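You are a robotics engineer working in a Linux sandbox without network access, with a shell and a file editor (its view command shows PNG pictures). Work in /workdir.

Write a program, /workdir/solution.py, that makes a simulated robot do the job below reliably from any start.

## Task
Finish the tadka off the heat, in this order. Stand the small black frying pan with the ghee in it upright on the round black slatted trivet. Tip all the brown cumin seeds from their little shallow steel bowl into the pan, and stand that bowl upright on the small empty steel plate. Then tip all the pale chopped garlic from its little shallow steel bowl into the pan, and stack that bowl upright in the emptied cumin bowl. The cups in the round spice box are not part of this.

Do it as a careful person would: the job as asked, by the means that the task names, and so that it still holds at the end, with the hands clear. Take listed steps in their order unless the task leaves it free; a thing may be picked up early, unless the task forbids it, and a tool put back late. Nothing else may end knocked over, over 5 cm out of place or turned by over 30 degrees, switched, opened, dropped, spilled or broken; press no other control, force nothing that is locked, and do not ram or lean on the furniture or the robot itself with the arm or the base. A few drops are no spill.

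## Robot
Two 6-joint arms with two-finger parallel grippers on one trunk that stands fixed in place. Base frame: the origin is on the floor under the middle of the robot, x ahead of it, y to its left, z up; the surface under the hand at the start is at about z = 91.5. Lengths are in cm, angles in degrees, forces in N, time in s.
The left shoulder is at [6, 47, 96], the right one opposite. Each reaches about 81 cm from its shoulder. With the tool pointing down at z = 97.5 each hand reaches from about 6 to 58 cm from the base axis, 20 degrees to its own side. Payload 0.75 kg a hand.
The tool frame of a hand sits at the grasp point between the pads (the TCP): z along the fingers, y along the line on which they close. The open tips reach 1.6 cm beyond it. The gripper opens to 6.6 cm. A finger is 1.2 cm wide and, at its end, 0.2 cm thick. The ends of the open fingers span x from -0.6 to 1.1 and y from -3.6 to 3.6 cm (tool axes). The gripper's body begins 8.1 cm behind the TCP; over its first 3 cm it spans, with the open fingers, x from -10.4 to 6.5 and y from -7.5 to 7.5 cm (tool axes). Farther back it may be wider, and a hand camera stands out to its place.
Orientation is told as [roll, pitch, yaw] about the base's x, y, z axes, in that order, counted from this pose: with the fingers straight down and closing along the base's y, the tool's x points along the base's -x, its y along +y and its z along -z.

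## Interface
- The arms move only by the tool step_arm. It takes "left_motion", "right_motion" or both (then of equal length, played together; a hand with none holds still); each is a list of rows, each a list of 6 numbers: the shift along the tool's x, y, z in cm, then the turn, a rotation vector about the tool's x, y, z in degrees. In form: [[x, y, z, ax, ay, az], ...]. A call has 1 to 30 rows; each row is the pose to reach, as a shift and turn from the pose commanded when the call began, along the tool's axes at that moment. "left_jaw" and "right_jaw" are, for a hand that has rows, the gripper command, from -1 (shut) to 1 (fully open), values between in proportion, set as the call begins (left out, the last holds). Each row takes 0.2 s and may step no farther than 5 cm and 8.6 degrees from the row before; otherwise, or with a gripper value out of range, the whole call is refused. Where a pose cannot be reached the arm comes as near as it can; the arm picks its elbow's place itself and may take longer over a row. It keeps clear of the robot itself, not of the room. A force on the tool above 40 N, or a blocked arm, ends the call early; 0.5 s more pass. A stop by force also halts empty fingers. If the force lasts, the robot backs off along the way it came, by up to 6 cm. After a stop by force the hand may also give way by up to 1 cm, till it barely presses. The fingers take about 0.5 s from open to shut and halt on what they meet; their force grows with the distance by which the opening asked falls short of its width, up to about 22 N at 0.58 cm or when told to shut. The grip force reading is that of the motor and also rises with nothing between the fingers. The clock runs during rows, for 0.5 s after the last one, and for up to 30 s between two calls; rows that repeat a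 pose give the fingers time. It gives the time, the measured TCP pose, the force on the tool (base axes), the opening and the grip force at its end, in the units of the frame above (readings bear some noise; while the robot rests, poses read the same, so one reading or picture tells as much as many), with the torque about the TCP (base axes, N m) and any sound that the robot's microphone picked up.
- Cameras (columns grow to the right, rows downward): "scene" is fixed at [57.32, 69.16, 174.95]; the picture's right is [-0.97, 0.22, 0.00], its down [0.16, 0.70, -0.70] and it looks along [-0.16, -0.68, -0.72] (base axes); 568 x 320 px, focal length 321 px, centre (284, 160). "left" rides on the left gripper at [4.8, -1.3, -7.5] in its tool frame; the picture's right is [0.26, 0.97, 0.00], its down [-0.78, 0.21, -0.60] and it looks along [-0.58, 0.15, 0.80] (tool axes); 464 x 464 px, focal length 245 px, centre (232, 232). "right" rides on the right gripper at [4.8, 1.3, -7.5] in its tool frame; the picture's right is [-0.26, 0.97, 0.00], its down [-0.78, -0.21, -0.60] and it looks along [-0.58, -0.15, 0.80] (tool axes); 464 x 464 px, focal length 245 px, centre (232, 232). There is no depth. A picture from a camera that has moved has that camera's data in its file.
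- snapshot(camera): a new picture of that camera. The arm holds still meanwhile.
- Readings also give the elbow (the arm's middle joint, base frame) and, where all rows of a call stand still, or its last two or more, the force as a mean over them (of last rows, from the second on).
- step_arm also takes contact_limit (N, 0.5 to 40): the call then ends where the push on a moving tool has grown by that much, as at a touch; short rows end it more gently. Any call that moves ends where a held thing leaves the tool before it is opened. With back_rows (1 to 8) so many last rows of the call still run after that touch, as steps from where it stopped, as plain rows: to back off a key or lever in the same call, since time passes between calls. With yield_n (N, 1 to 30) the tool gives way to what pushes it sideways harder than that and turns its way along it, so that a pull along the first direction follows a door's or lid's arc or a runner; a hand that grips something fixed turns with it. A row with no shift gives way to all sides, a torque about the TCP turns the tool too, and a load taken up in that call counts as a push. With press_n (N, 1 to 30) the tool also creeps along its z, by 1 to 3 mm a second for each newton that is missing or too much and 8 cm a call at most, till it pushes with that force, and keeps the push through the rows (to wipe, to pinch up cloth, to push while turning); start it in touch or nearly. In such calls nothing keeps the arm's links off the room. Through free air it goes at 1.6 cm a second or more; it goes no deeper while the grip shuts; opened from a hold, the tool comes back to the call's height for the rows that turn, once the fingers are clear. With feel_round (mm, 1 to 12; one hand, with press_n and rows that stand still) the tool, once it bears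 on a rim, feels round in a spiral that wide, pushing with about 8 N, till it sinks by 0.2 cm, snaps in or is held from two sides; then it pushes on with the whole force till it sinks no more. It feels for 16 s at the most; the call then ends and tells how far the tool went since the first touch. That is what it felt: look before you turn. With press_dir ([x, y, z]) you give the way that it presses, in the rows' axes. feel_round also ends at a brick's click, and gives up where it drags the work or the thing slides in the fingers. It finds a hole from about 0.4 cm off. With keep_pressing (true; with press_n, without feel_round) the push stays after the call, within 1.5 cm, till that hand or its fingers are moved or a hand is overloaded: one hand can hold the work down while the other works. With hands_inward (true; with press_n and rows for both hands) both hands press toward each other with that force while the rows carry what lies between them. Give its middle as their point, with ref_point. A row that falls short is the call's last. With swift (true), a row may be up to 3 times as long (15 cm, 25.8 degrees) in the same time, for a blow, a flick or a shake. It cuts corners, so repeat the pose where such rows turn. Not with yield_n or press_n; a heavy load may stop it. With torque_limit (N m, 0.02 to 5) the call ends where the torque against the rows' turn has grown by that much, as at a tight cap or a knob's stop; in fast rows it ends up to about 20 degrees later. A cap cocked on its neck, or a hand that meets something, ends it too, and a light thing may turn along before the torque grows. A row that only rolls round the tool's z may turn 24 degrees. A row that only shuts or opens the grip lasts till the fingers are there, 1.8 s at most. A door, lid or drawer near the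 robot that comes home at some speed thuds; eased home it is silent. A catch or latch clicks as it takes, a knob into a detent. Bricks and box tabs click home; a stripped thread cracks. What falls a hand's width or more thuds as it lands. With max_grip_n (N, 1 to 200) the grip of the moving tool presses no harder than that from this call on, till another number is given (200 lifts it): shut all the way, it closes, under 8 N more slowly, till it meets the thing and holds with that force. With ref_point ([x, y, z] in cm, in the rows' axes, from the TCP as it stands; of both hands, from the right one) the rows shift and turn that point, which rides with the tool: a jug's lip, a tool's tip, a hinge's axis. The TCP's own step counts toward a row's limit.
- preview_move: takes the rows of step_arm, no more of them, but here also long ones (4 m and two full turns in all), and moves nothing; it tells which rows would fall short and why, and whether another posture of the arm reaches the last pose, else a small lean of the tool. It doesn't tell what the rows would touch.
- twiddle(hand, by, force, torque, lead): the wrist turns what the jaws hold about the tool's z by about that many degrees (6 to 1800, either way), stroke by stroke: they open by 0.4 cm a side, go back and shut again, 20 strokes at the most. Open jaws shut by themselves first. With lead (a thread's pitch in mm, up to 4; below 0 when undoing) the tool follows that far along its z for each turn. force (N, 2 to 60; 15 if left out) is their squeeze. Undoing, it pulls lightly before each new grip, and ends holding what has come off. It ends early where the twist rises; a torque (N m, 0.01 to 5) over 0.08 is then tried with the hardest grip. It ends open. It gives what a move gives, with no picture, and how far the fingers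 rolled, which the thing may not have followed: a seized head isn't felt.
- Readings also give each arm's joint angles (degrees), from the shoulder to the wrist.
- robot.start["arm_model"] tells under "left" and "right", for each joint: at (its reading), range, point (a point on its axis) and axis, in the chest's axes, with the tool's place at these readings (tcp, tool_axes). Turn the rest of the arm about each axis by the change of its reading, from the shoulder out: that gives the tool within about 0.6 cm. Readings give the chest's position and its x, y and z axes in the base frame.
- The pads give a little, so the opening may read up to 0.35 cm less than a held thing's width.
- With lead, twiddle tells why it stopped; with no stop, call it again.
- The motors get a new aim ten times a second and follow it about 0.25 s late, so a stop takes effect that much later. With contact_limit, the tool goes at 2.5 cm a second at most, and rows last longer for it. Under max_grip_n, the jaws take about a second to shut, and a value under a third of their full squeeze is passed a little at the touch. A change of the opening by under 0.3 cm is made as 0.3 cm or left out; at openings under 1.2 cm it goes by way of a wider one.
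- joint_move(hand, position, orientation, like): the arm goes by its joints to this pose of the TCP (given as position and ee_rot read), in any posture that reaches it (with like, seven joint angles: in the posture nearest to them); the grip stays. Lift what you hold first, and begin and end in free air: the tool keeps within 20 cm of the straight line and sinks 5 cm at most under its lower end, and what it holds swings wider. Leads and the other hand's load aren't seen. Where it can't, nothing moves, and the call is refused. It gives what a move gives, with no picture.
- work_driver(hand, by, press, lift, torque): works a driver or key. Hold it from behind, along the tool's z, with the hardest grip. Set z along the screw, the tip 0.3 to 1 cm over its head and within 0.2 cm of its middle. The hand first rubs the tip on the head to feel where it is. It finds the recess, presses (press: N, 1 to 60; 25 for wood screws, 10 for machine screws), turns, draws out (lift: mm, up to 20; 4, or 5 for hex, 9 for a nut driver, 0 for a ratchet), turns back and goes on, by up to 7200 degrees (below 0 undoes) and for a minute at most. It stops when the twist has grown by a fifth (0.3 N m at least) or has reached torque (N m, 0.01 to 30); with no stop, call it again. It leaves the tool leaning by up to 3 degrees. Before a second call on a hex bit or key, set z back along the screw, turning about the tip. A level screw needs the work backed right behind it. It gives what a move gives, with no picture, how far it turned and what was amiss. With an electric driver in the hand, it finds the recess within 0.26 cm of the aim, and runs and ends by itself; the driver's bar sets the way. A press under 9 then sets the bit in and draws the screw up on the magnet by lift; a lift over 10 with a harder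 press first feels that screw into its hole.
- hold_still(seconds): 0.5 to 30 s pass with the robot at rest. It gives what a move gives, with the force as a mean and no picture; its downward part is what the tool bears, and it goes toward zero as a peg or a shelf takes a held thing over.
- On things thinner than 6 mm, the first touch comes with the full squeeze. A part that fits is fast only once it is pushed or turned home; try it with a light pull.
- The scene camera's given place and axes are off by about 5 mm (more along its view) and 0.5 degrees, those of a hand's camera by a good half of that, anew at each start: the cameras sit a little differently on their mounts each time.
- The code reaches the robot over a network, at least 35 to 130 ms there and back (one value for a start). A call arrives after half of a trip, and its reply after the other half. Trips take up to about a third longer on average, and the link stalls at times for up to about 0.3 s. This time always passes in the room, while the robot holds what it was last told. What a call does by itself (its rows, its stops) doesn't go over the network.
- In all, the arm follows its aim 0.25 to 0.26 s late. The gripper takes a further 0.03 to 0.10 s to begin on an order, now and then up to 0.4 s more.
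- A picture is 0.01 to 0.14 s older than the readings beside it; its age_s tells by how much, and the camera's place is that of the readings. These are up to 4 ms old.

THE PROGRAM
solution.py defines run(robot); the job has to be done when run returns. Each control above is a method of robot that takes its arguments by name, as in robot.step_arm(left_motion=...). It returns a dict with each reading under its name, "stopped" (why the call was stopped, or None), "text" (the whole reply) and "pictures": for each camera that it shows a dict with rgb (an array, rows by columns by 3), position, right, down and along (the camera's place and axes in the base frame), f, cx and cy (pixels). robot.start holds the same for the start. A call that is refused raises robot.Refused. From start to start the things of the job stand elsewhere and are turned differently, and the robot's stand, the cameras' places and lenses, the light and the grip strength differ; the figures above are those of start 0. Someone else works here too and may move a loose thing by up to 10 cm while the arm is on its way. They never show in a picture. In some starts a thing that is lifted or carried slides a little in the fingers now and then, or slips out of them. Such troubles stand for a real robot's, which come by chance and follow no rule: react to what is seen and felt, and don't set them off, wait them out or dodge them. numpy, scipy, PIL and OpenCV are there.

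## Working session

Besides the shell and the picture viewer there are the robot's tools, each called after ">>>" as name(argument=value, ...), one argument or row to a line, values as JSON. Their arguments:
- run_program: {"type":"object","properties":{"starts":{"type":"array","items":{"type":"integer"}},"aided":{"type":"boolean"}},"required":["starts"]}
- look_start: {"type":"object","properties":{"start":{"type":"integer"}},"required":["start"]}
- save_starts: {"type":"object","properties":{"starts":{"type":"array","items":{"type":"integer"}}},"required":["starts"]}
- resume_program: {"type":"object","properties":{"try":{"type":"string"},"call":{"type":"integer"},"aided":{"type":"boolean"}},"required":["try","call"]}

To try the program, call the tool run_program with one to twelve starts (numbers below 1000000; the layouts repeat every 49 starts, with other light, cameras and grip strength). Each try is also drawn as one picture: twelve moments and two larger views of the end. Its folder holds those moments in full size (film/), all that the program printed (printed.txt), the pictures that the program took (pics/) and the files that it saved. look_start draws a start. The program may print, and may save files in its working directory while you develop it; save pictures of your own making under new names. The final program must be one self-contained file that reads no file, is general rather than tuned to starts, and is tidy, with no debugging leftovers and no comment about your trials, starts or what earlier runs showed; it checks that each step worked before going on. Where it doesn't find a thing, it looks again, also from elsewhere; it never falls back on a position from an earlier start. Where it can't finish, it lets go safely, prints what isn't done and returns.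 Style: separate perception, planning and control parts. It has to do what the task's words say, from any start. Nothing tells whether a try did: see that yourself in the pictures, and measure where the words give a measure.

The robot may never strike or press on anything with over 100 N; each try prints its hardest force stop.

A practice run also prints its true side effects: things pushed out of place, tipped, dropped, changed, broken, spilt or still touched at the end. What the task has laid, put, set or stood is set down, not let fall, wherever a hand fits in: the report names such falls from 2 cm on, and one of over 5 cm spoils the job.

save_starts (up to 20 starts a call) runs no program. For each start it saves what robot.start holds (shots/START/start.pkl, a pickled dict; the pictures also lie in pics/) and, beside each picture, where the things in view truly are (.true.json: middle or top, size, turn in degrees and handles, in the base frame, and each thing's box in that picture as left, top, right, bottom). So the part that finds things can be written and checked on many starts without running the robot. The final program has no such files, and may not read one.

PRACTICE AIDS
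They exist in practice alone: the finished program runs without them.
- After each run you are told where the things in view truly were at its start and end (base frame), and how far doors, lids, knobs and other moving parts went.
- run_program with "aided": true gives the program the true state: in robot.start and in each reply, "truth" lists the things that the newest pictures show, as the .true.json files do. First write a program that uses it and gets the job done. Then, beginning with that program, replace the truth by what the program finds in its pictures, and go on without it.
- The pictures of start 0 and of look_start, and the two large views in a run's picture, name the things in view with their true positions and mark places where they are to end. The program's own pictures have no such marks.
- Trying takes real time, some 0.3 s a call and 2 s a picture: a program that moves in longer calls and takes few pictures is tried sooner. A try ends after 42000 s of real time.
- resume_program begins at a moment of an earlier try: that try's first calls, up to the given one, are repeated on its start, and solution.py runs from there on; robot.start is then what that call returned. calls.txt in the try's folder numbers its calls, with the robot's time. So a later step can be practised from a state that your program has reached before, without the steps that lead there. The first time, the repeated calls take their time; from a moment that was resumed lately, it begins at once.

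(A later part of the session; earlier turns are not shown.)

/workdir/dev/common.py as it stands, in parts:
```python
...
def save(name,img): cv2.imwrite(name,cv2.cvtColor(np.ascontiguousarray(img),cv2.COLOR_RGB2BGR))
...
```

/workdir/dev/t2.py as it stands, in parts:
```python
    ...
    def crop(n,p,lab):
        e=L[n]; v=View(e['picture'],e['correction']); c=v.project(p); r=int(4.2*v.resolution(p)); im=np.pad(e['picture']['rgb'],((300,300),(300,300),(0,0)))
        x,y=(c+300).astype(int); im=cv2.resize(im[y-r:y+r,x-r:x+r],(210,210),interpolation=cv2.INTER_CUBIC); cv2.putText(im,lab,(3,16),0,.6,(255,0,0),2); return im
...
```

>>> run_program(
  starts=[40,41,42,43,44,45,46,47,48,25,28,30],
  aided=false,
)

```text
start 40: the program ran to its end; ended at 314 s after 211 calls; force stops 0; side effects: none; picture: runs/027_start40/film.png
truly, at the start (base frame, cm): small frying pan middle [67.2, 19.3, 95.7], turned 96.0 degrees; trivet middle [39.7, 7.2, 92.4], turned 51.0 degrees; cumin bowl middle [45.8, -37.6, 92.6], turned -70.0 degrees; chilli plate middle [36.5, -18.4, 92.3], turned 180.0 degrees; garlic bowl middle [44.3, 30.8, 92.6], turned -21.0 degrees; front left knob middle [58.1, 42.2, 93.2], turned to 0.0 degrees (shut 0.0, open 180.0); garam masala cup middle [61.8, -55.1, 93.7], turned -90.0 degrees; back right knob middle [58.1, 29.2, 93.2], turned to 0.0 degrees (shut 0.0, open 180.0); measuring teaspoon middle [62.0, -37.1, 91.7], turned -152.0 degrees; quarter teaspoon middle [61.0, -32.1, 91.6], turned -158.0 degrees; ground coriander cup middle [66.1, -50.4, 93.7], turned -90.0 degrees; salt cup middle [63.7, -61.2, 93.7], turned -90.0 degrees; top right drawer unit pan drawer middle [50.1, -53.0, 77.8], slid to 0.0 (shut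 0.0, open 47.5); front right knob middle [58.1, 22.7, 93.2], turned to 0.0 degrees (shut 0.0, open 180.0)
truly, at the end (base frame, cm): small frying pan middle [36.3, 13.1, 95.8], turned 121.0 degrees; trivet middle [39.7, 7.2, 92.4], turned 50.0 degrees; cumin bowl middle [36.3, -18.5, 93.0], turned -35.0 degrees; chilli plate middle [36.5, -18.4, 92.3], turned 180.0 degrees; garlic bowl middle [36.1, -18.4, 94.7], turned -53.0 degrees; garam masala cup middle [61.8, -55.1, 93.7], turned -90.0 degrees; back right knob middle [58.1, 29.2, 93.2], turned to 0.0 degrees (shut 0.0, open 180.0); measuring teaspoon middle [62.0, -37.1, 91.7], turned -152.0 degrees; quarter teaspoon middle [61.0, -32.1, 91.6], turned -158.0 degrees; ground coriander cup middle [66.1, -50.4, 93.7], turned -90.0 degrees; salt cup middle [63.7, -61.2, 93.7], turned -90.0 degrees; front right knob middle [58.1, 22.7, 93.2], turned to 0.0 degrees (shut 0.0, open 180.0); top right drawer unit pan drawer middle [50.1, -53.0, 77.8], slid to 0.0 (shut 0.0, open 47.5)
truly, parts that move: front left knob turns from 0 (shut) to 180 (open) degrees: 0 at the start, 0 to 0 on the way, 0 at the end; back right knob turns from 0 (shut) to 180 (open) degrees: 0 at the start, 0 to 0 on the way, 0 at the end; top right drawer unit pan drawer slides from 0 (shut) to 475 (open) mm: 0 at the start, 0 to 0 on the way, 0 at the end; front right knob turns from 0 (shut) to 180 (open) degrees: 0 at the start, 0 to 0 on the way, 0 at the end; front right coil turns from 0 (shut) to 100 (open) degrees: -0 at the start, -0 to -0 on the way, -0 at the end; back right coil turns from 0 (shut) to 100 (open) degrees: -0 at the start, -0 to -0 on the way, -0 at the end; front left coil turns from 0 (shut) to 100 (open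) degrees: -0 at the start, -0 to -0 on the way, -0 at the end; back left knob turns from 0 (shut) to 180 (open) degrees: 0 at the start, 0 to 0 on the way, 0 at the end

start 41: the program ran to its end; ended at 311 s after 217 calls; force stops 0; side effects: none; picture: runs/027_start41/film.png
truly, at the start (base frame, cm): small frying pan middle [67.2, 19.3, 95.7], turned 96.0 degrees; trivet middle [44.0, 4.3, 92.4], turned 82.0 degrees; cumin bowl middle [38.0, -33.0, 92.6], turned 124.0 degrees; chilli plate middle [40.6, -18.9, 92.3], turned -80.0 degrees; garlic bowl middle [33.4, 20.4, 92.6], turned 16.0 degrees; front left knob middle [58.1, 42.2, 93.2], turned to 0.0 degrees (shut 0.0, open 180.0); back left knob middle [58.1, 35.7, 93.2], turned to 0.0 degrees (shut 0.0, open 180.0); garam masala cup middle [61.8, -55.1, 93.7], turned -90.0 degrees; back right knob middle [58.1, 29.2, 93.2], turned to 0.0 degrees (shut 0.0, open 180.0); measuring teaspoon middle [62.0, -37.1, 91.7], turned -152.0 degrees; quarter teaspoon middle [61.0, -32.1, 91.6], turned -158.0 degrees; ground coriander cup middle [66.1, -50.4, 93.7], turned -90.0 degrees; salt cup middle [63.7, -61.2, 93.7], turned -90.0 degrees; top right drawer unit pan drawer middle [50.1, -53.0, 77.8], slid to 0.0 (shut 0.0, open 47.5); front right knob middle [58.1, 22.7, 93.2], turned to 0.0 degrees (shut 0.0, open 180.0)
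truly, at the end (base frame, cm): small frying pan middle [44.5, 10.9, 95.8], turned 86.0 degrees; trivet middle [44.0, 4.3, 92.4], turned 82.0 degrees; cumin bowl middle [40.5, -18.9, 93.0], turned 137.0 degrees; chilli plate middle [40.6, -18.9, 92.3], turned -80.0 degrees; garlic bowl middle [40.5, -18.8, 94.7], turned -28.0 degrees; front left knob middle [58.1, 42.2, 93.2], turned to 0.0 degrees (shut 0.0, open 180.0); back left knob middle [58.1, 35.7, 93.2], turned to 0.0 degrees (shut 0.0, open 180.0); garam masala cup middle [61.8, -55.1, 93.7], turned -90.0 degrees; back right knob middle [58.1, 29.2, 93.2], turned to 0.0 degrees (shut 0.0, open 180.0); measuring teaspoon middle [62.0, -37.1, 91.7], turned -152.0 degrees; quarter teaspoon middle [61.0, -32.1, 91.6], turned -158.0 degrees; ground coriander cup middle [66.1, -50.4, 93.7], turned -90.0 degrees; salt cup middle [63.7, -61.2, 93.7], turned -90.0 degrees; top right drawer unit pan drawer middle [50.1, -53.0, 77.8], slid to 0.0 (shut 0.0, open 47.5); front right knob middle [58.1, 22.7, 93.2], turned to 0.0 degrees (shut 0.0, open 180.0)
truly, parts that move: front left knob turns from 0 (shut) to 180 (open) degrees: 0 at the start, 0 to 0 on the way, 0 at the end; back left knob turns from 0 (shut) to 180 (open) degrees: 0 at the start, 0 to 0 on the way, 0 at the end; back right knob turns from 0 (shut) to 180 (open) degrees: 0 at the start, 0 to 0 on the way, 0 at the end; top right drawer unit pan drawer slides from 0 (shut) to 475 (open) mm: 0 at the start, 0 to 0 on the way, 0 at the end; front right knob turns from 0 (shut) to 180 (open) degrees: 0 at the start, 0 to 0 on the way, 0 at the end; front right coil turns from 0 (shut) to 100 (open) degrees: -0 at the start, -0 to -0 on the way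, -0 at the end; front left coil turns from 0 (shut) to 100 (open) degrees: -0 at the start, -0 to -0 on the way, -0 at the end; back right coil turns from 0 (shut) to 100 (open) degrees: -0 at the start, -0 to -0 on the way, -0 at the end

start 42: the program ran to its end; ended at 325 s after 216 calls; force stops 3, the hardest at 40 N; side effects: none; picture: runs/027_start42/film.png
truly, at the start (base frame, cm): small frying pan middle [62.2, 24.3, 95.7], turned 96.0 degrees; trivet middle [32.5, 3.5, 92.4], turned -50.0 degrees; cumin bowl middle [44.1, -25.7, 92.6], turned -82.0 degrees; chilli plate middle [29.8, -19.1, 92.3], turned -11.0 degrees; garlic bowl middle [38.0, 30.3, 92.6], turned 20.0 degrees; front left knob middle [53.1, 47.2, 93.2], turned to 0.0 degrees (shut 0.0, open 180.0); back left knob middle [53.1, 40.7, 93.2], turned to 0.0 degrees (shut 0.0, open 180.0); back right knob middle [53.1, 34.2, 93.2], turned to 0.0 degrees (shut 0.0, open 180.0); garam masala cup middle [56.8, -50.1, 93.7], turned -90.0 degrees; salt cup middle [58.7, -56.2, 93.7], turned -90.0 degrees; front right knob middle [53.1, 27.7, 93.2], turned to 0.0 degrees (shut 0.0, open 180.0); ground coriander cup middle [61.1, -45.4, 93.7], turned -90.0 degrees; measuring teaspoon middle [57.0, -32.1, 91.7], turned -152.0 degrees; spare spice cup middle [63.0, -51.5, 93.7], turned -90.0 degrees; round spice box middle [63.0, -51.5, 94.3], turned -90.0 degrees; quarter teaspoon middle [56.0, -27.1, 91.6], turned -158.0 degrees
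truly, at the end (base frame, cm): small frying pan middle [32.2, 10.6, 95.8], turned 95.0 degrees; trivet middle [32.5, 3.5, 92.4], turned -50.0 degrees; cumin bowl middle [30.0, -18.9, 93.0], turned -53.0 degrees; chilli plate middle [29.8, -19.1, 92.3], turned -11.0 degrees; garlic bowl middle [30.0, -19.0, 94.7], turned 8.0 degrees; back left knob middle [53.1, 40.7, 93.2], turned to 0.0 degrees (shut 0.0, open 180.0); garam masala cup middle [56.8, -50.1, 93.7], turned -90.0 degrees; back right knob middle [53.1, 34.2, 93.2], turned to 0.0 degrees (shut 0.0, open 180.0); salt cup middle [58.7, -56.2, 93.7], turned -90.0 degrees; ground coriander cup middle [61.1, -45.4, 93.7], turned -90.0 degrees; front right knob middle [53.1, 27.7, 93.2], turned to 0.0 degrees (shut 0.0, open 180.0); measuring teaspoon middle [57.0, -32.1, 91.7], turned -152.0 degrees; spare spice cup middle [63.0, -51.5, 93.7], turned -90.0 degrees; round spice box middle [63.0, -51.5, 94.3], turned -90.0 degrees; quarter teaspoon middle [56.0, -27.1, 91.6], turned -158.0 degrees; top right drawer unit pan drawer middle [45.1, -48.0, 77.8], slid to 0.0 (shut 0.0, open 47.5)
truly, parts that move: front left knob turns from 0 (shut) to 180 (open) degrees: 0 at the start, 0 to 0 on the way, 0 at the end; back left knob turns from 0 (shut) to 180 (open) degrees: 0 at the start, 0 to 0 on the way, 0 at the end; back right knob turns from 0 (shut) to 180 (open) degrees: 0 at the start, 0 to 0 on the way, 0 at the end; front right knob turns from 0 (shut) to 180 (open) degrees: 0 at the start, 0 to 0 on the way, 0 at the end; front right coil turns from 0 (shut) to 100 (open) degrees: -0 at the start, -0 to -0 on the way, -0 at the end; back right coil turns from 0 (shut) to 100 (open) degrees: -0 at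 the start, -0 to -0 on the way, -0 at the end; front left coil turns from 0 (shut) to 100 (open) degrees: -0 at the start, -0 to -0 on the way, -0 at the end; top right drawer unit pan drawer slides from 0 (shut) to 475 (open) mm: 0 at the start, 0 to 0 on the way, 0 at the end

start 43: the program ran to its end; ended at 383 s after 260 calls; force stops 0; side effects: none; picture: runs/027_start43/film.png
truly, at the start (base frame, cm): small frying pan middle [67.2, 24.3, 95.7], turned 96.0 degrees; trivet middle [35.4, 9.9, 92.4], turned -156.0 degrees; cumin bowl middle [49.9, -25.7, 92.6], turned -77.0 degrees; chilli plate middle [43.0, -11.0, 92.3], turned -90.0 degrees; garlic bowl middle [36.5, 37.9, 92.6], turned -3.0 degrees; front left knob middle [58.1, 47.2, 93.2], turned to 0.0 degrees (shut 0.0, open 180.0); back left knob middle [58.1, 40.7, 93.2], turned to 0.0 degrees (shut 0.0, open 180.0); back right knob middle [58.1, 34.2, 93.2], turned to 0.0 degrees (shut 0.0, open 180.0); garam masala cup middle [61.8, -50.1, 93.7], turned -90.0 degrees; front right knob middle [58.1, 27.7, 93.2], turned to 0.0 degrees (shut 0.0, open 180.0); salt cup middle [63.7, -56.2, 93.7], turned -90.0 degrees; ground coriander cup middle [66.1, -45.4, 93.7], turned -90.0 degrees; top right drawer unit pan drawer middle [50.1, -48.0, 77.8], slid to 0.0 (shut 0.0, open 47.5); measuring teaspoon middle [62.0, -32.1, 91.7], turned -152.0 degrees; quarter teaspoon middle [61.0, -27.1, 91.6], turned -158.0 degrees; spare spice cup middle [68.0, -51.5, 93.7], turned -90.0 degrees
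truly, at the end (base frame, cm): small frying pan middle [31.9, 15.6, 95.8], turned 123.0 degrees; trivet middle [35.4, 9.9, 92.4], turned -156.0 degrees; cumin bowl middle [43.3, -10.8, 93.0], turned -56.0 degrees; chilli plate middle [43.0, -11.0, 92.3], turned -90.0 degrees; garlic bowl middle [43.3, -10.8, 94.6], turned -90.0 degrees; front left knob middle [58.1, 47.2, 93.2], turned to 0.0 degrees (shut 0.0, open 180.0); back left knob middle [58.1, 40.7, 93.2], turned to 0.0 degrees (shut 0.0, open 180.0); back right knob middle [58.1, 34.2, 93.2], turned to 0.0 degrees (shut 0.0, open 180.0); garam masala cup middle [61.8, -50.1, 93.7], turned -90.0 degrees; front right knob middle [58.1, 27.7, 93.2], turned to 0.0 degrees (shut 0.0, open 180.0); salt cup middle [63.7, -56.2, 93.7], turned -90.0 degrees; ground coriander cup middle [66.1, -45.4, 93.7], turned -90.0 degrees; top right drawer unit pan drawer middle [50.1, -48.0, 77.8], slid to 0.0 (shut 0.0, open 47.5); measuring teaspoon middle [62.0, -32.1, 91.7], turned -152.0 degrees; quarter teaspoon middle [61.0, -27.1, 91.6], turned -158.0 degrees; spare spice cup middle [68.0, -51.5, 93.7], turned -90.0 degrees
truly, parts that move: front left knob turns from 0 (shut) to 180 (open) degrees: 0 at the start, 0 to 0 on the way, 0 at the end; back left knob turns from 0 (shut) to 180 (open) degrees: 0 at the start, 0 to 0 on the way, 0 at the end; back right knob turns from 0 (shut) to 180 (open) degrees: 0 at the start, 0 to 0 on the way, 0 at the end; front right knob turns from 0 (shut) to 180 (open) degrees: 0 at the start, 0 to 0 on the way, 0 at the end; top right drawer unit pan drawer slides from 0 (shut) to 475 (open) mm: 0 at the start, 0 to 0 on the way, 0 at the end; front right coil turns from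 0 (shut) to 100 (open) degrees: -0 at the start, -0 to -0 on the way, -0 at the end; front left coil turns from 0 (shut) to 100 (open) degrees: -0 at the start, -0 to -0 on the way, -0 at the end; back right coil turns from 0 (shut) to 100 (open) degrees: -0 at the start, -0 to -0 on the way, -0 at the end

start 44: the program ran to its end; ended at 306 s after 205 calls; force stops 3, the hardest at 40 N; side effects: none; picture: runs/027_start44/film.png
truly, at the start (base frame, cm): small frying pan middle [62.2, 14.3, 95.7], turned 95.0 degrees; trivet middle [35.6, 2.2, 92.4], turned 107.0 degrees; cumin bowl middle [46.2, -19.4, 92.6], turned 159.0 degrees; chilli plate middle [30.0, -28.4, 92.3], turned -72.0 degrees; garlic bowl middle [37.6, 22.4, 92.6], turned -114.0 degrees; front left knob middle [53.1, 37.2, 93.2], turned to 0.0 degrees (shut 0.0, open 180.0); back left knob middle [53.1, 30.7, 93.2], turned to 0.0 degrees (shut 0.0, open 180.0); back right knob middle [53.1, 24.2, 93.2], turned to 0.0 degrees (shut 0.0, open 180.0); dal pot middle [66.5, 48.5, 97.6], turned -28.0 degrees; front left coil middle [66.5, 48.7, 92.8], turned to -0.0 degrees (shut 0.0, open 100.0); quarter teaspoon middle [56.0, -37.1, 91.6], turned -158.0 degrees; front right knob middle [53.1, 17.7, 93.2], turned to 0.0 degrees (shut 0.0, open 180.0); large drip bowl middle [66.5, 48.5, 90.8], turned -90.0 degrees
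truly, at the end (base frame, cm): small frying pan middle [33.2, 8.4, 95.8], turned 114.0 degrees; trivet middle [35.5, 2.2, 92.4], turned 107.0 degrees; cumin bowl middle [30.0, -28.2, 93.0], turned 167.0 degrees; chilli plate middle [30.0, -28.4, 92.3], turned -72.0 degrees; garlic bowl middle [30.1, -28.2, 94.6], turned -138.0 degrees; back left knob middle [53.1, 30.7, 93.2], turned to 0.0 degrees (shut 0.0, open 180.0); back right knob middle [53.1, 24.2, 93.2], turned to 0.0 degrees (shut 0.0, open 180.0); quarter teaspoon middle [56.0, -37.1, 91.6], turned -158.0 degrees; front right knob middle [53.1, 17.7, 93.2], turned to 0.0 degrees (shut 0.0, open 180.0)
truly, parts that move: front left knob turns from 0 (shut) to 180 (open) degrees: 0 at the start, 0 to 0 on the way, 0 at the end; back left knob turns from 0 (shut) to 180 (open) degrees: 0 at the start, 0 to 0 on the way, 0 at the end; back right knob turns from 0 (shut) to 180 (open) degrees: 0 at the start, 0 to 0 on the way, 0 at the end; front left coil turns from 0 (shut) to 100 (open) degrees: -0 at the start, -0 to -0 on the way, -0 at the end; front right knob turns from 0 (shut) to 180 (open) degrees: 0 at the start, 0 to 0 on the way, 0 at the end; front right coil turns from 0 (shut) to 100 (open) degrees: -0 at the start, -0 to -0 on the way, -0 at the end; back right coil turns from 0 (shut) to 100 (open) degrees: -0 at the start, -0 to -0 on the way, -0 at the end; top right drawer unit pan drawer slides from 0 (shut) to 475 (open) mm: 0 at the start, 0 to 0 on the way, 0 at the end

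start 45: the program ran to its end; ended at 318 s after 204 calls; force stops 1, the hardest at 40 N; side effects: none; picture: runs/027_start45/film.png
truly, at the start (base frame, cm): small frying pan middle [67.2, 19.3, 95.7], turned 96.0 degrees; trivet middle [42.5, 3.3, 92.4], turned 88.0 degrees; cumin bowl middle [50.3, -34.0, 92.6], turned 39.0 degrees; chilli plate middle [35.0, -21.2, 92.3], turned 159.0 degrees; garlic bowl middle [44.4, 22.0, 92.6], turned 89.0 degrees; front left knob middle [58.1, 42.2, 93.2], turned to 0.0 degrees (shut 0.0, open 180.0); back left knob middle [58.1, 35.7, 93.2], turned to 0.0 degrees (shut 0.0, open 180.0); garam masala cup middle [61.8, -55.1, 93.7], turned -90.0 degrees; back right knob middle [58.1, 29.2, 93.2], turned to 0.0 degrees (shut 0.0, open 180.0); measuring teaspoon middle [62.0, -37.1, 91.7], turned -152.0 degrees; quarter teaspoon middle [61.0, -32.1, 91.6], turned -158.0 degrees; ground coriander cup middle [66.1, -50.4, 93.7], turned -90.0 degrees; salt cup middle [63.7, -61.2, 93.7], turned -90.0 degrees; top right drawer unit pan drawer middle [50.1, -53.0, 77.8], slid to 0.0 (shut 0.0, open 47.5); front right knob middle [58.1, 22.7, 93.2], turned to 0.0 degrees (shut 0.0, open 180.0)
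truly, at the end (base frame, cm): small frying pan middle [39.1, 9.1, 95.8], turned 120.0 degrees; trivet middle [42.5, 3.3, 92.4], turned 88.0 degrees; cumin bowl middle [34.8, -20.9, 93.0], turned 60.0 degrees; chilli plate middle [35.0, -21.2, 92.3], turned 158.0 degrees; garlic bowl middle [34.8, -20.8, 94.7], turned 74.0 degrees; back left knob middle [58.1, 35.7, 93.2], turned to 0.0 degrees (shut 0.0, open 180.0); garam masala cup middle [61.8, -55.1, 93.7], turned -90.0 degrees; back right knob middle [58.1, 29.2, 93.2], turned to 0.0 degrees (shut 0.0, open 180.0); measuring teaspoon middle [62.0, -37.1, 91.7], turned -152.0 degrees; quarter teaspoon middle [61.0, -32.1, 91.6], turned -158.0 degrees; ground coriander cup middle [66.1, -50.4, 93.7], turned -90.0 degrees; salt cup middle [63.7, -61.2, 93.7], turned -90.0 degrees; top right drawer unit pan drawer middle [50.1, -53.0, 77.8], slid to 0.0 (shut 0.0, open 47.5); front right knob middle [58.1, 22.7, 93.2], turned to 0.0 degrees (shut 0.0, open 180.0)
truly, parts that move: front left knob turns from 0 (shut) to 180 (open) degrees: 0 at the start, 0 to 0 on the way, 0 at the end; back left knob turns from 0 (shut) to 180 (open) degrees: 0 at the start, 0 to 0 on the way, 0 at the end; back right knob turns from 0 (shut) to 180 (open) degrees: 0 at the start, 0 to 0 on the way, 0 at the end; top right drawer unit pan drawer slides from 0 (shut) to 475 (open) mm: 0 at the start, 0 to 0 on the way, 0 at the end; front right knob turns from 0 (shut) to 180 (open) degrees: 0 at the start, 0 to 0 on the way, 0 at the end; front right coil turns from 0 (shut) to 100 (open) degrees: -0 at the start, -0 to -0 on the way, -0 at the end; back right coil turns from 0 (shut) to 100 (open) degrees: -0 at the start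, -0 to -0 on the way, -0 at the end; front left coil turns from 0 (shut) to 100 (open) degrees: -0 at the start, -0 to -0 on the way, -0 at the end

start 46: the program ran to its end; ended at 382 s after 263 calls; force stops 0; side effects: none; picture: runs/027_start46/film.png
truly, at the start (base frame, cm): small frying pan middle [67.2, 24.3, 95.7], turned 96.0 degrees; trivet middle [44.6, 10.8, 92.5], turned 173.0 degrees; cumin bowl middle [43.3, -31.1, 92.6], turned -70.0 degrees; chilli plate middle [38.2, -11.1, 92.3], turned 46.0 degrees; garlic bowl middle [49.9, 33.5, 92.6], turned 67.0 degrees; front left knob middle [58.1, 47.2, 93.2], turned to 0.0 degrees (shut 0.0, open 180.0); back left knob middle [58.1, 40.7, 93.2], turned to 0.0 degrees (shut 0.0, open 180.0); back right knob middle [58.1, 34.2, 93.2], turned to 0.0 degrees (shut 0.0, open 180.0); garam masala cup middle [61.8, -50.1, 93.7], turned -90.0 degrees; front right knob middle [58.1, 27.7, 93.2], turned to 0.0 degrees (shut 0.0, open 180.0); salt cup middle [63.7, -56.2, 93.7], turned -90.0 degrees; ground coriander cup middle [66.1, -45.4, 93.7], turned -90.0 degrees; top right drawer unit pan drawer middle [50.1, -48.0, 77.8], slid to 0.0 (shut 0.0, open 47.5); measuring teaspoon middle [62.0, -32.1, 91.7], turned -152.0 degrees; quarter teaspoon middle [61.0, -27.1, 91.6], turned -158.0 degrees; spare spice cup middle [68.0, -51.5, 93.7], turned -90.0 degrees
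truly, at the end (base frame, cm): small frying pan middle [41.4, 16.8, 95.8], turned 119.0 degrees; trivet middle [44.6, 10.8, 92.5], turned 173.0 degrees; cumin bowl middle [38.1, -11.0, 93.0], turned -36.0 degrees; chilli plate middle [38.2, -11.1, 92.3], turned 46.0 degrees; garlic bowl middle [38.1, -10.9, 94.7], turned 1.0 degrees; back left knob middle [58.1, 40.7, 93.2], turned to 0.0 degrees (shut 0.0, open 180.0); back right knob middle [58.1, 34.2, 93.2], turned to 0.0 degrees (shut 0.0, open 180.0); garam masala cup middle [61.8, -50.1, 93.7], turned -90.0 degrees; front right knob middle [58.1, 27.7, 93.2], turned to 0.0 degrees (shut 0.0, open 180.0); salt cup middle [63.7, -56.2, 93.7], turned -90.0 degrees; ground coriander cup middle [66.1, -45.4, 93.7], turned -90.0 degrees; top right drawer unit pan drawer middle [50.1, -48.0, 77.8], slid to 0.0 (shut 0.0, open 47.5); measuring teaspoon middle [62.0, -32.1, 91.7], turned -152.0 degrees; quarter teaspoon middle [61.0, -27.1, 91.6], turned -158.0 degrees; spare spice cup middle [68.0, -51.5, 93.7], turned -90.0 degrees; round spice box middle [68.0, -51.5, 94.3], turned -90.0 degrees
truly, parts that move: front left knob turns from 0 (shut) to 180 (open) degrees: 0 at the start, 0 to 0 on the way, 0 at the end; back left knob turns from 0 (shut) to 180 (open) degrees: 0 at the start, 0 to 0 on the way, 0 at the end; back right knob turns from 0 (shut) to 180 (open) degrees: 0 at the start, 0 to 0 on the way, 0 at the end; front right knob turns from 0 (shut) to 180 (open) degrees: 0 at the start, 0 to 0 on the way, 0 at the end; top right drawer unit pan drawer slides from 0 (shut) to 475 (open) mm: 0 at the start, 0 to 0 on the way, 0 at the end; front right coil turns from 0 (shut) to 100 (open) degrees: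 -0 at the start, -0 to -0 on the way, -0 at the end; back right coil turns from 0 (shut) to 100 (open) degrees: -0 at the start, -0 to -0 on the way, -0 at the end; front left coil turns from 0 (shut) to 100 (open) degrees: -0 at the start, -0 to -0 on the way, -0 at the end

start 47: the program ran to its end; ended at 340 s after 219 calls; force stops 0; side effects: none; picture: runs/027_start47/film.png
truly, at the start (base frame, cm): small frying pan middle [62.2, 19.3, 95.7], turned 96.0 degrees; trivet middle [33.7, 6.6, 92.4], turned 58.0 degrees; cumin bowl middle [43.4, -33.6, 92.6], turned 152.0 degrees; chilli plate middle [44.2, -18.4, 92.3], turned 28.0 degrees; garlic bowl middle [32.6, 31.8, 92.6], turned 31.0 degrees; front left knob middle [53.1, 42.2, 93.2], turned to 0.0 degrees (shut 0.0, open 180.0); back left knob middle [53.1, 35.7, 93.2], turned to 0.0 degrees (shut 0.0, open 180.0); garam masala cup middle [56.8, -55.1, 93.7], turned -90.0 degrees; back right knob middle [53.1, 29.2, 93.2], turned to 0.0 degrees (shut 0.0, open 180.0); measuring teaspoon middle [57.0, -37.1, 91.7], turned -152.0 degrees; quarter teaspoon middle [56.0, -32.1, 91.6], turned -158.0 degrees; ground coriander cup middle [61.1, -50.4, 93.7], turned -90.0 degrees; salt cup middle [58.7, -61.2, 93.7], turned -90.0 degrees; front right knob middle [53.1, 22.7, 93.2], turned to 0.0 degrees (shut 0.0, open 180.0); spare spice cup middle [63.0, -56.5, 93.7], turned -90.0 degrees; round spice box middle [63.0, -56.5, 94.3], turned -90.0 degrees
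truly, at the end (base frame, cm): small frying pan middle [29.9, 12.2, 95.8], turned 115.0 degrees; trivet middle [33.6, 6.6, 92.4], turned 58.0 degrees; cumin bowl middle [44.2, -18.1, 93.0], turned 172.0 degrees; chilli plate middle [44.2, -18.4, 92.3], turned 28.0 degrees; garlic bowl middle [44.2, -18.1, 94.7], turned 17.0 degrees; front left knob middle [53.1, 42.2, 93.2], turned to 0.0 degrees (shut 0.0, open 180.0); back left knob middle [53.1, 35.7, 93.2], turned to 0.0 degrees (shut 0.0, open 180.0); back right knob middle [53.1, 29.2, 93.2], turned to 0.0 degrees (shut 0.0, open 180.0); garam masala cup middle [56.8, -55.1, 93.7], turned -90.0 degrees; measuring teaspoon middle [57.0, -37.1, 91.7], turned -152.0 degrees; quarter teaspoon middle [56.0, -32.1, 91.6], turned -158.0 degrees; ground coriander cup middle [61.1, -50.4, 93.7], turned -90.0 degrees; salt cup middle [58.7, -61.2, 93.7], turned -90.0 degrees; front right knob middle [53.1, 22.7, 93.2], turned to 0.0 degrees (shut 0.0, open 180.0); dal pot middle [66.5, 53.5, 97.6], turned -28.0 degrees; spare spice cup middle [63.0, -56.5, 93.7], turned -90.0 degrees
truly, parts that move: front left knob turns from 0 (shut) to 180 (open) degrees: 0 at the start, 0 to 0 on the way, 0 at the end; back left knob turns from 0 (shut) to 180 (open) degrees: 0 at the start, 0 to 0 on the way, 0 at the end; back right knob turns from 0 (shut) to 180 (open) degrees: 0 at the start, 0 to 0 on the way, 0 at the end; front right knob turns from 0 (shut) to 180 (open) degrees: 0 at the start, 0 to 0 on the way, 0 at the end; front right coil turns from 0 (shut) to 100 (open) degrees: -0 at the start, -0 to -0 on the way, -0 at the end; front left coil turns from 0 (shut) to 100 (open) degrees: -0 at the start, -0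 to -0 on the way, -0 at the end; back right coil turns from 0 (shut) to 100 (open) degrees: -0 at the start, -0 to -0 on the way, -0 at the end; top right drawer unit pan drawer slides from 0 (shut) to 475 (open) mm: 0 at the start, 0 to 0 on the way, 0 at the end

start 48: the program ran to its end; ended at 387 s after 263 calls; force stops 0; side effects: none; picture: runs/027_start48/film.png
truly, at the start (base frame, cm): small frying pan middle [62.2, 24.3, 95.7], turned 96.0 degrees; trivet middle [34.8, 13.8, 92.4], turned -157.0 degrees; cumin bowl middle [40.0, -33.4, 92.6], turned 121.0 degrees; chilli plate middle [43.4, -8.0, 92.3], turned 90.0 degrees; garlic bowl middle [38.8, 41.5, 92.6], turned 73.0 degrees; front left knob middle [53.1, 47.2, 93.2], turned to 0.0 degrees (shut 0.0, open 180.0); back left knob middle [53.1, 40.7, 93.2], turned to 0.0 degrees (shut 0.0, open 180.0); back right knob middle [53.1, 34.2, 93.2], turned to 0.0 degrees (shut 0.0, open 180.0); garam masala cup middle [56.8, -50.1, 93.7], turned -90.0 degrees; salt cup middle [58.7, -56.2, 93.7], turned -90.0 degrees; front right knob middle [53.1, 27.7, 93.2], turned to 0.0 degrees (shut 0.0, open 180.0); ground coriander cup middle [61.1, -45.4, 93.7], turned -90.0 degrees; measuring teaspoon middle [57.0, -32.1, 91.7], turned -152.0 degrees; spare spice cup middle [63.0, -51.5, 93.7], turned -90.0 degrees; round spice box middle [63.0, -51.5, 94.3], turned -90.0 degrees; quarter teaspoon middle [56.0, -27.1, 91.6], turned -158.0 degrees
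truly, at the end (base frame, cm): small frying pan middle [34.2, 20.8, 95.8], turned 94.0 degrees; trivet middle [34.5, 13.8, 92.4], turned -155.0 degrees; cumin bowl middle [42.9, -7.4, 93.0], turned 149.0 degrees; chilli plate middle [43.4, -8.0, 92.3], turned 90.0 degrees; garlic bowl middle [42.9, -7.4, 94.6], turned 27.0 degrees; back left knob middle [53.1, 40.7, 93.2], turned to 0.0 degrees (shut 0.0, open 180.0); garam masala cup middle [56.8, -50.1, 93.7], turned -90.0 degrees; back right knob middle [53.1, 34.2, 93.2], turned to 0.0 degrees (shut 0.0, open 180.0); salt cup middle [58.7, -56.2, 93.7], turned -90.0 degrees; ground coriander cup middle [61.1, -45.4, 93.7], turned -90.0 degrees; front right knob middle [53.1, 27.7, 93.2], turned to 0.0 degrees (shut 0.0, open 180.0); measuring teaspoon middle [57.0, -32.1, 91.7], turned -152.0 degrees; spare spice cup middle [63.0, -51.5, 93.7], turned -90.0 degrees; round spice box middle [63.0, -51.5, 94.3], turned -90.0 degrees; quarter teaspoon middle [56.0, -27.1, 91.6], turned -158.0 degrees; top right drawer unit pan drawer middle [45.1, -48.0, 77.8], slid to 0.0 (shut 0.0, open 47.5)
truly, parts that move: front left knob turns from 0 (shut) to 180 (open) degrees: 0 at the start, 0 to 0 on the way, 0 at the end; back left knob turns from 0 (shut) to 180 (open) degrees: 0 at the start, 0 to 0 on the way, 0 at the end; back right knob turns from 0 (shut) to 180 (open) degrees: 0 at the start, 0 to 0 on the way, 0 at the end; front right knob turns from 0 (shut) to 180 (open) degrees: 0 at the start, 0 to 0 on the way, 0 at the end; front right coil turns from 0 (shut) to 100 (open) degrees: -0 at the start, -0 to -0 on the way, -0 at the end; back right coil turns from 0 (shut) to 100 (open) degrees: -0 at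 the start, -0 to -0 on the way, -0 at the end; front left coil turns from 0 (shut) to 100 (open) degrees: -0 at the start, -0 to -0 on the way, -0 at the end; top right drawer unit pan drawer slides from 0 (shut) to 475 (open) mm: 0 at the start, 0 to 0 on the way, 0 at the end

start 25: the program ran to its end; ended at 404 s after 258 calls; force stops 0; side effects: none; picture: runs/027_start25/film.png
truly, at the start (base frame, cm): small frying pan middle [62.2, 24.3, 95.7], turned 96.0 degrees; trivet middle [39.0, 18.1, 92.4], turned 154.0 degrees; cumin bowl middle [38.2, -34.5, 92.6], turned -171.0 degrees; chilli plate middle [41.1, -19.8, 92.3], turned 179.0 degrees; garlic bowl middle [33.8, 38.9, 92.6], turned 43.0 degrees; front left knob middle [53.1, 47.2, 93.2], turned to 0.0 degrees (shut 0.0, open 180.0); back left knob middle [53.1, 40.7, 93.2], turned to 0.0 degrees (shut 0.0, open 180.0); back right knob middle [53.1, 34.2, 93.2], turned to 0.0 degrees (shut 0.0, open 180.0); garam masala cup middle [56.8, -50.1, 93.7], turned -90.0 degrees; salt cup middle [58.7, -56.2, 93.7], turned -90.0 degrees; front right knob middle [53.1, 27.7, 93.2], turned to 0.0 degrees (shut 0.0, open 180.0); ground coriander cup middle [61.1, -45.4, 93.7], turned -90.0 degrees; measuring teaspoon middle [57.0, -32.1, 91.7], turned -152.0 degrees; spare spice cup middle [63.0, -51.5, 93.7], turned -90.0 degrees; round spice box middle [63.0, -51.5, 94.3], turned -90.0 degrees; quarter teaspoon middle [56.0, -27.1, 91.6], turned -158.0 degrees
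truly, at the end (base frame, cm): small frying pan middle [40.4, 25.2, 95.8], turned 83.0 degrees; trivet middle [39.0, 18.1, 92.4], turned 154.0 degrees; cumin bowl middle [41.1, -19.6, 93.0], turned -144.0 degrees; chilli plate middle [41.1, -19.8, 92.3], turned 179.0 degrees; garlic bowl middle [41.1, -19.6, 94.7], turned -6.0 degrees; front left knob middle [53.1, 47.2, 93.2], turned to 0.0 degrees (shut 0.0, open 180.0); back left knob middle [53.1, 40.7, 93.2], turned to 0.0 degrees (shut 0.0, open 180.0); garam masala cup middle [56.8, -50.1, 93.7], turned -90.0 degrees; back right knob middle [53.1, 34.2, 93.2], turned to 0.0 degrees (shut 0.0, open 180.0); salt cup middle [58.7, -56.2, 93.7], turned -90.0 degrees; front right knob middle [53.1, 27.7, 93.2], turned to 0.0 degrees (shut 0.0, open 180.0); ground coriander cup middle [61.1, -45.4, 93.7], turned -90.0 degrees; measuring teaspoon middle [57.0, -32.1, 91.7], turned -152.0 degrees; spare spice cup middle [63.0, -51.5, 93.7], turned -90.0 degrees; round spice box middle [63.0, -51.5, 94.3], turned -90.0 degrees; quarter teaspoon middle [56.0, -27.1, 91.6], turned -158.0 degrees
truly, parts that move: front left knob turns from 0 (shut) to 180 (open) degrees: 0 at the start, 0 to 0 on the way, 0 at the end; back left knob turns from 0 (shut) to 180 (open) degrees: 0 at the start, 0 to 0 on the way, 0 at the end; back right knob turns from 0 (shut) to 180 (open) degrees: 0 at the start, 0 to 0 on the way, 0 at the end; front right knob turns from 0 (shut) to 180 (open) degrees: 0 at the start, 0 to 0 on the way, 0 at the end; front right coil turns from 0 (shut) to 100 (open) degrees: -0 at the start, -0 to -0 on the way, -0 at the end; back right coil turns from 0 (shut) to 100 (open) degrees: -0 at the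 start, -0 to -0 on the way, -0 at the end; front left coil turns from 0 (shut) to 100 (open) degrees: -0 at the start, -0 to -0 on the way, -0 at the end; top right drawer unit pan drawer slides from 0 (shut) to 475 (open) mm: 0 at the start, 0 to 0 on the way, 0 at the end

start 28: the program ran to its end; ended at 414 s after 273 calls; force stops 0; side effects: none; picture: runs/027_start28/film.png
truly, at the start (base frame, cm): small frying pan middle [67.2, 19.3, 95.7], turned 96.0 degrees; trivet middle [39.6, 8.6, 92.4], turned 158.0 degrees; cumin bowl middle [37.4, -33.2, 92.6], turned 1.0 degrees; chilli plate middle [36.2, -17.6, 92.3], turned -101.0 degrees; garlic bowl middle [36.2, 34.8, 92.6], turned 150.0 degrees; front left knob middle [58.1, 42.2, 93.2], turned to 0.0 degrees (shut 0.0, open 180.0); back left knob middle [58.1, 35.7, 93.2], turned to 0.0 degrees (shut 0.0, open 180.0); garam masala cup middle [61.8, -55.1, 93.7], turned -90.0 degrees; back right knob middle [58.1, 29.2, 93.2], turned to 0.0 degrees (shut 0.0, open 180.0); measuring teaspoon middle [62.0, -37.1, 91.7], turned -152.0 degrees; quarter teaspoon middle [61.0, -32.1, 91.6], turned -158.0 degrees; ground coriander cup middle [66.1, -50.4, 93.7], turned -90.0 degrees; salt cup middle [63.7, -61.2, 93.7], turned -90.0 degrees; top right drawer unit pan drawer middle [50.1, -53.0, 77.8], slid to 0.0 (shut 0.0, open 47.5); front right knob middle [58.1, 22.7, 93.2], turned to 0.0 degrees (shut 0.0, open 180.0)
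truly, at the end (base frame, cm): small frying pan middle [33.9, 23.7, 95.8], turned 125.0 degrees; trivet middle [38.6, 17.6, 92.4], turned 159.0 degrees; cumin bowl middle [36.7, -17.4, 93.0], turned 44.0 degrees; chilli plate middle [36.2, -17.6, 92.3], turned -101.0 degrees; garlic bowl middle [36.7, -17.4, 94.7], turned 135.0 degrees; front left knob middle [58.1, 42.2, 93.2], turned to 0.0 degrees (shut 0.0, open 180.0); back left knob middle [58.1, 35.7, 93.2], turned to 0.0 degrees (shut 0.0, open 180.0); garam masala cup middle [61.8, -55.1, 93.7], turned -90.0 degrees; back right knob middle [58.1, 29.2, 93.2], turned to 0.0 degrees (shut 0.0, open 180.0); measuring teaspoon middle [62.0, -37.1, 91.7], turned -152.0 degrees; quarter teaspoon middle [61.0, -32.1, 91.6], turned -158.0 degrees; ground coriander cup middle [66.1, -50.4, 93.7], turned -90.0 degrees; salt cup middle [63.7, -61.2, 93.7], turned -90.0 degrees; top right drawer unit pan drawer middle [50.1, -53.0, 77.8], slid to 0.0 (shut 0.0, open 47.5); front right knob middle [58.1, 22.7, 93.2], turned to 0.0 degrees (shut 0.0, open 180.0)
truly, parts that move: front left knob turns from 0 (shut) to 180 (open) degrees: 0 at the start, 0 to 0 on the way, 0 at the end; back left knob turns from 0 (shut) to 180 (open) degrees: 0 at the start, 0 to 0 on the way, 0 at the end; back right knob turns from 0 (shut) to 180 (open) degrees: 0 at the start, 0 to 0 on the way, 0 at the end; top right drawer unit pan drawer slides from 0 (shut) to 475 (open) mm: 0 at the start, 0 to 0 on the way, 0 at the end; front right knob turns from 0 (shut) to 180 (open) degrees: 0 at the start, 0 to 0 on the way, 0 at the end; front right coil turns from 0 (shut) to 100 (open) degrees: -0 at the start, -0 to -0 on the way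, -0 at the end; front left coil turns from 0 (shut) to 100 (open) degrees: -0 at the start, -0 to -0 on the way, -0 at the end; back right coil turns from 0 (shut) to 100 (open) degrees: -0 at the start, -0 to -0 on the way, -0 at the end

start 30: the program ran to its end; ended at 332 s after 230 calls; force stops 0; side effects: none; picture: runs/027_start30/film.png
truly, at the start (base frame, cm): small frying pan middle [62.2, 14.3, 95.7], turned 95.0 degrees; trivet middle [31.5, 1.9, 92.4], turned -18.0 degrees; cumin bowl middle [40.6, -39.2, 92.6], turned -77.0 degrees; chilli plate middle [47.3, -21.8, 92.3], turned -87.0 degrees; garlic bowl middle [32.2, 19.7, 92.6], turned 114.0 degrees; front left knob middle [53.1, 37.2, 93.2], turned to 0.0 degrees (shut 0.0, open 180.0); back left knob middle [53.1, 30.7, 93.2], turned to 0.0 degrees (shut 0.0, open 180.0); back right knob middle [53.1, 24.2, 93.2], turned to 0.0 degrees (shut 0.0, open 180.0); dal pot middle [66.5, 48.5, 97.6], turned -28.0 degrees; front left coil middle [66.5, 48.7, 92.8], turned to -0.0 degrees (shut 0.0, open 100.0); front right knob middle [53.1, 17.7, 93.2], turned to 0.0 degrees (shut 0.0, open 180.0); large drip bowl middle [66.5, 48.5, 90.8], turned -90.0 degrees
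truly, at the end (base frame, cm): small frying pan middle [35.0, 7.1, 95.8], turned 60.0 degrees; trivet middle [31.5, 1.9, 92.4], turned -18.0 degrees; cumin bowl middle [47.4, -22.0, 93.0], turned -46.0 degrees; chilli plate middle [47.3, -21.8, 92.3], turned -87.0 degrees; garlic bowl middle [47.4, -22.0, 94.7], turned 42.0 degrees; front left knob middle [53.1, 37.2, 93.2], turned to 0.0 degrees (shut 0.0, open 180.0); back left knob middle [53.1, 30.7, 93.2], turned to 0.0 degrees (shut 0.0, open 180.0); back right knob middle [53.1, 24.2, 93.2], turned to 0.0 degrees (shut 0.0, open 180.0); front right knob middle [53.1, 17.7, 93.2], turned to 0.0 degrees (shut 0.0, open 180.0)
truly, parts that move: front left knob turns from 0 (shut) to 180 (open) degrees: 0 at the start, 0 to 0 on the way, 0 at the end; back left knob turns from 0 (shut) to 180 (open) degrees: 0 at the start, 0 to 0 on the way, 0 at the end; back right knob turns from 0 (shut) to 180 (open) degrees: 0 at the start, 0 to 0 on the way, 0 at the end; front left coil turns from 0 (shut) to 100 (open) degrees: -0 at the start, -0 to -0 on the way, -0 at the end; front right knob turns from 0 (shut) to 180 (open) degrees: 0 at the start, 0 to 0 on the way, 0 at the end; front right coil turns from 0 (shut) to 100 (open) degrees: -0 at the start, -0 to -0 on the way, -0 at the end; back right coil turns from 0 (shut) to 100 (open) degrees: -0 at the start, -0 to -0 on the way, -0 at the end; top right drawer unit pan drawer slides from 0 (shut) to 475 (open) mm: 0 at the start, 0 to 0 on the way, 0 at the end
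```

```bash
cd /workdir; cat dev/src/*.py | cmp - solution.py && echo clean; for s in 40 41 42 43 44 45 46 47 48 25 28 30; do echo "== $s: $(cat runs/027_start$s/printed.txt | head -8)"; done; ls runs/027_start40 runs/027_start40/film; ls runs/027_start40/pics | tail -4; python -c "
from PIL import Image;import glob
for f in sorted(glob.glob('runs/027_start40/film/*'))[-3:]+['runs/027_start40/film.png']: print(f,Image.open(f).size)"
```

```text
clean
== 40: 
== 41: 
== 42: 
== 43: 
== 44: 
== 45: 
== 46: 
== 47: 
== 48: 
== 25: 
== 28: 
== 30: 
runs/027_start40:
calls.txt
film
film.png
pics
printed.txt
solution.py

runs/027_start40/film:
00_0s.png
01_18s.png
02_41s.png
03_58s.png
04_79s.png
05_107s.png
06_127s.png
07_164s.png
08_193s.png
09_217s.png
10_277s.png
11_314s.png
240_right.json
240_right.png
242_right.json
242_right.png
runs/027_start40/film/09_217s.png (640, 400)
runs/027_start40/film/10_277s.png (640, 400)
runs/027_start40/film/11_314s.png (640, 400)
runs/027_start40/film.png (1280, 1000)
```

View /workdir/runs/027_start28/film.png

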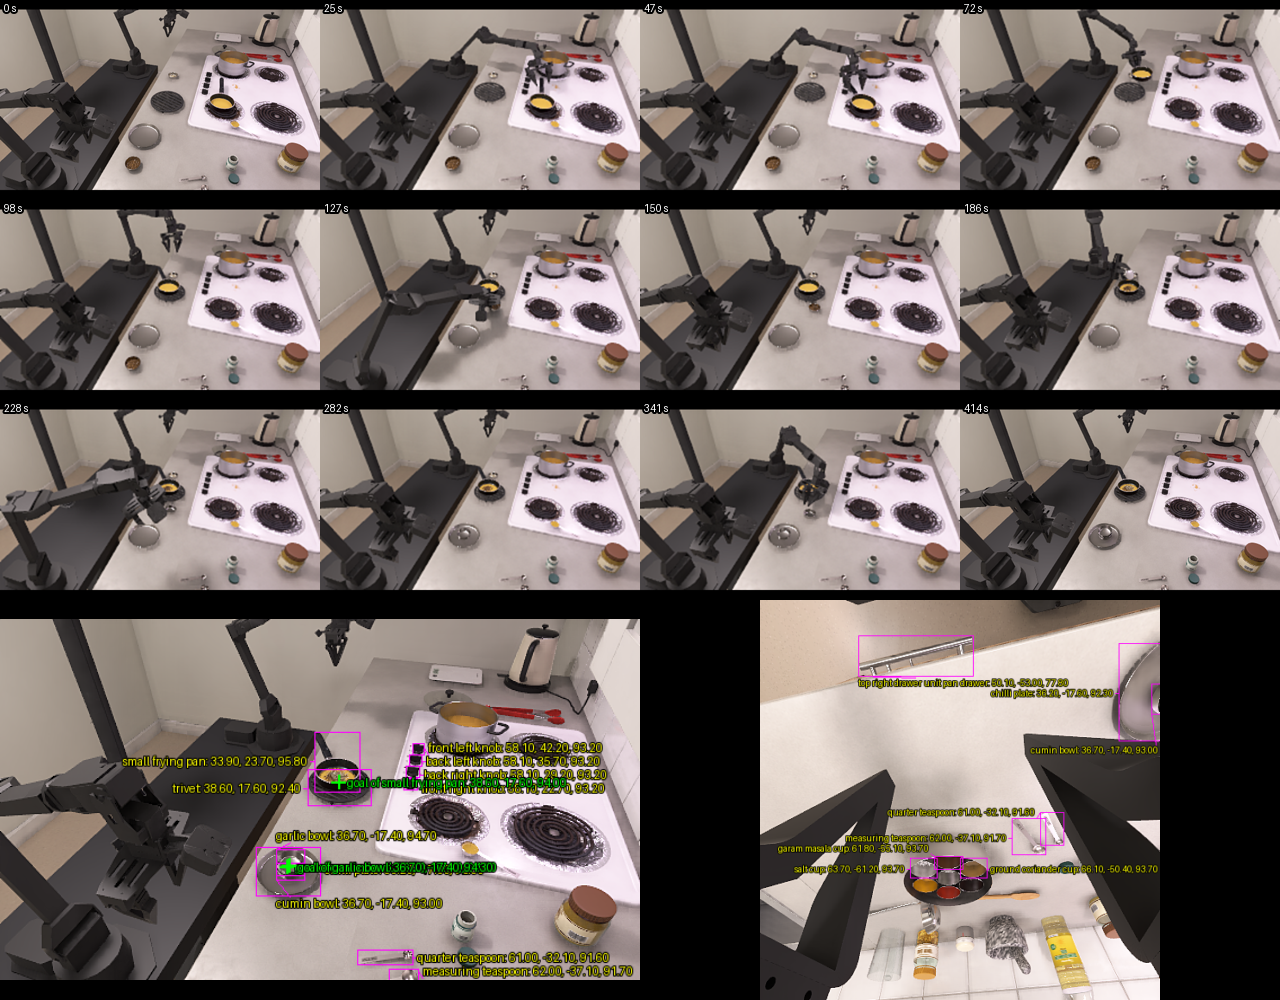

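```bash
cd /workdir; cat > dev/ends.py <<'E'
import glob
from PIL import Image, ImageDraw
S=[40,41,42,43,44,45,46,47,48,25,28,30]
a=Image.new('RGB',(4*440,3*500)); b=Image.new('RGB',(4*440,3*440))
for i,s in enumerate(S):
    d=f'runs/027_start{s}'
    im=Image.open(sorted(glob.glob(d+'/film/*.png'))[-1]).convert('RGB').crop((220,110,440,360)).resize((440,500),Image.LANCZOS)
    ImageDraw.Draw(im).text((4,4),str(s),fill='yellow'); a.paste(im,(i%4*440,i//4*500))
    p=sorted(glob.glob(d+'/pics/*t.png'))[-1]
    im=Image.open(p).convert('RGB').resize((440,440))
    ImageDraw.Draw(im).text((4,4),str(s)+' '+p.split('/')[-1],fill='red'); b.paste(im,(i%4*440,i//4*440))
a.save('dev/ends_a.png'); b.save('dev/ends_b.png')
E
python dev/ends.py; for s in 42 44 45; do echo == $s; grep -i "stop\|force" runs/027_start$s/calls.txt | cut -c1-160 | head -4; done
```

```text
== 42
== 44
== 45
```

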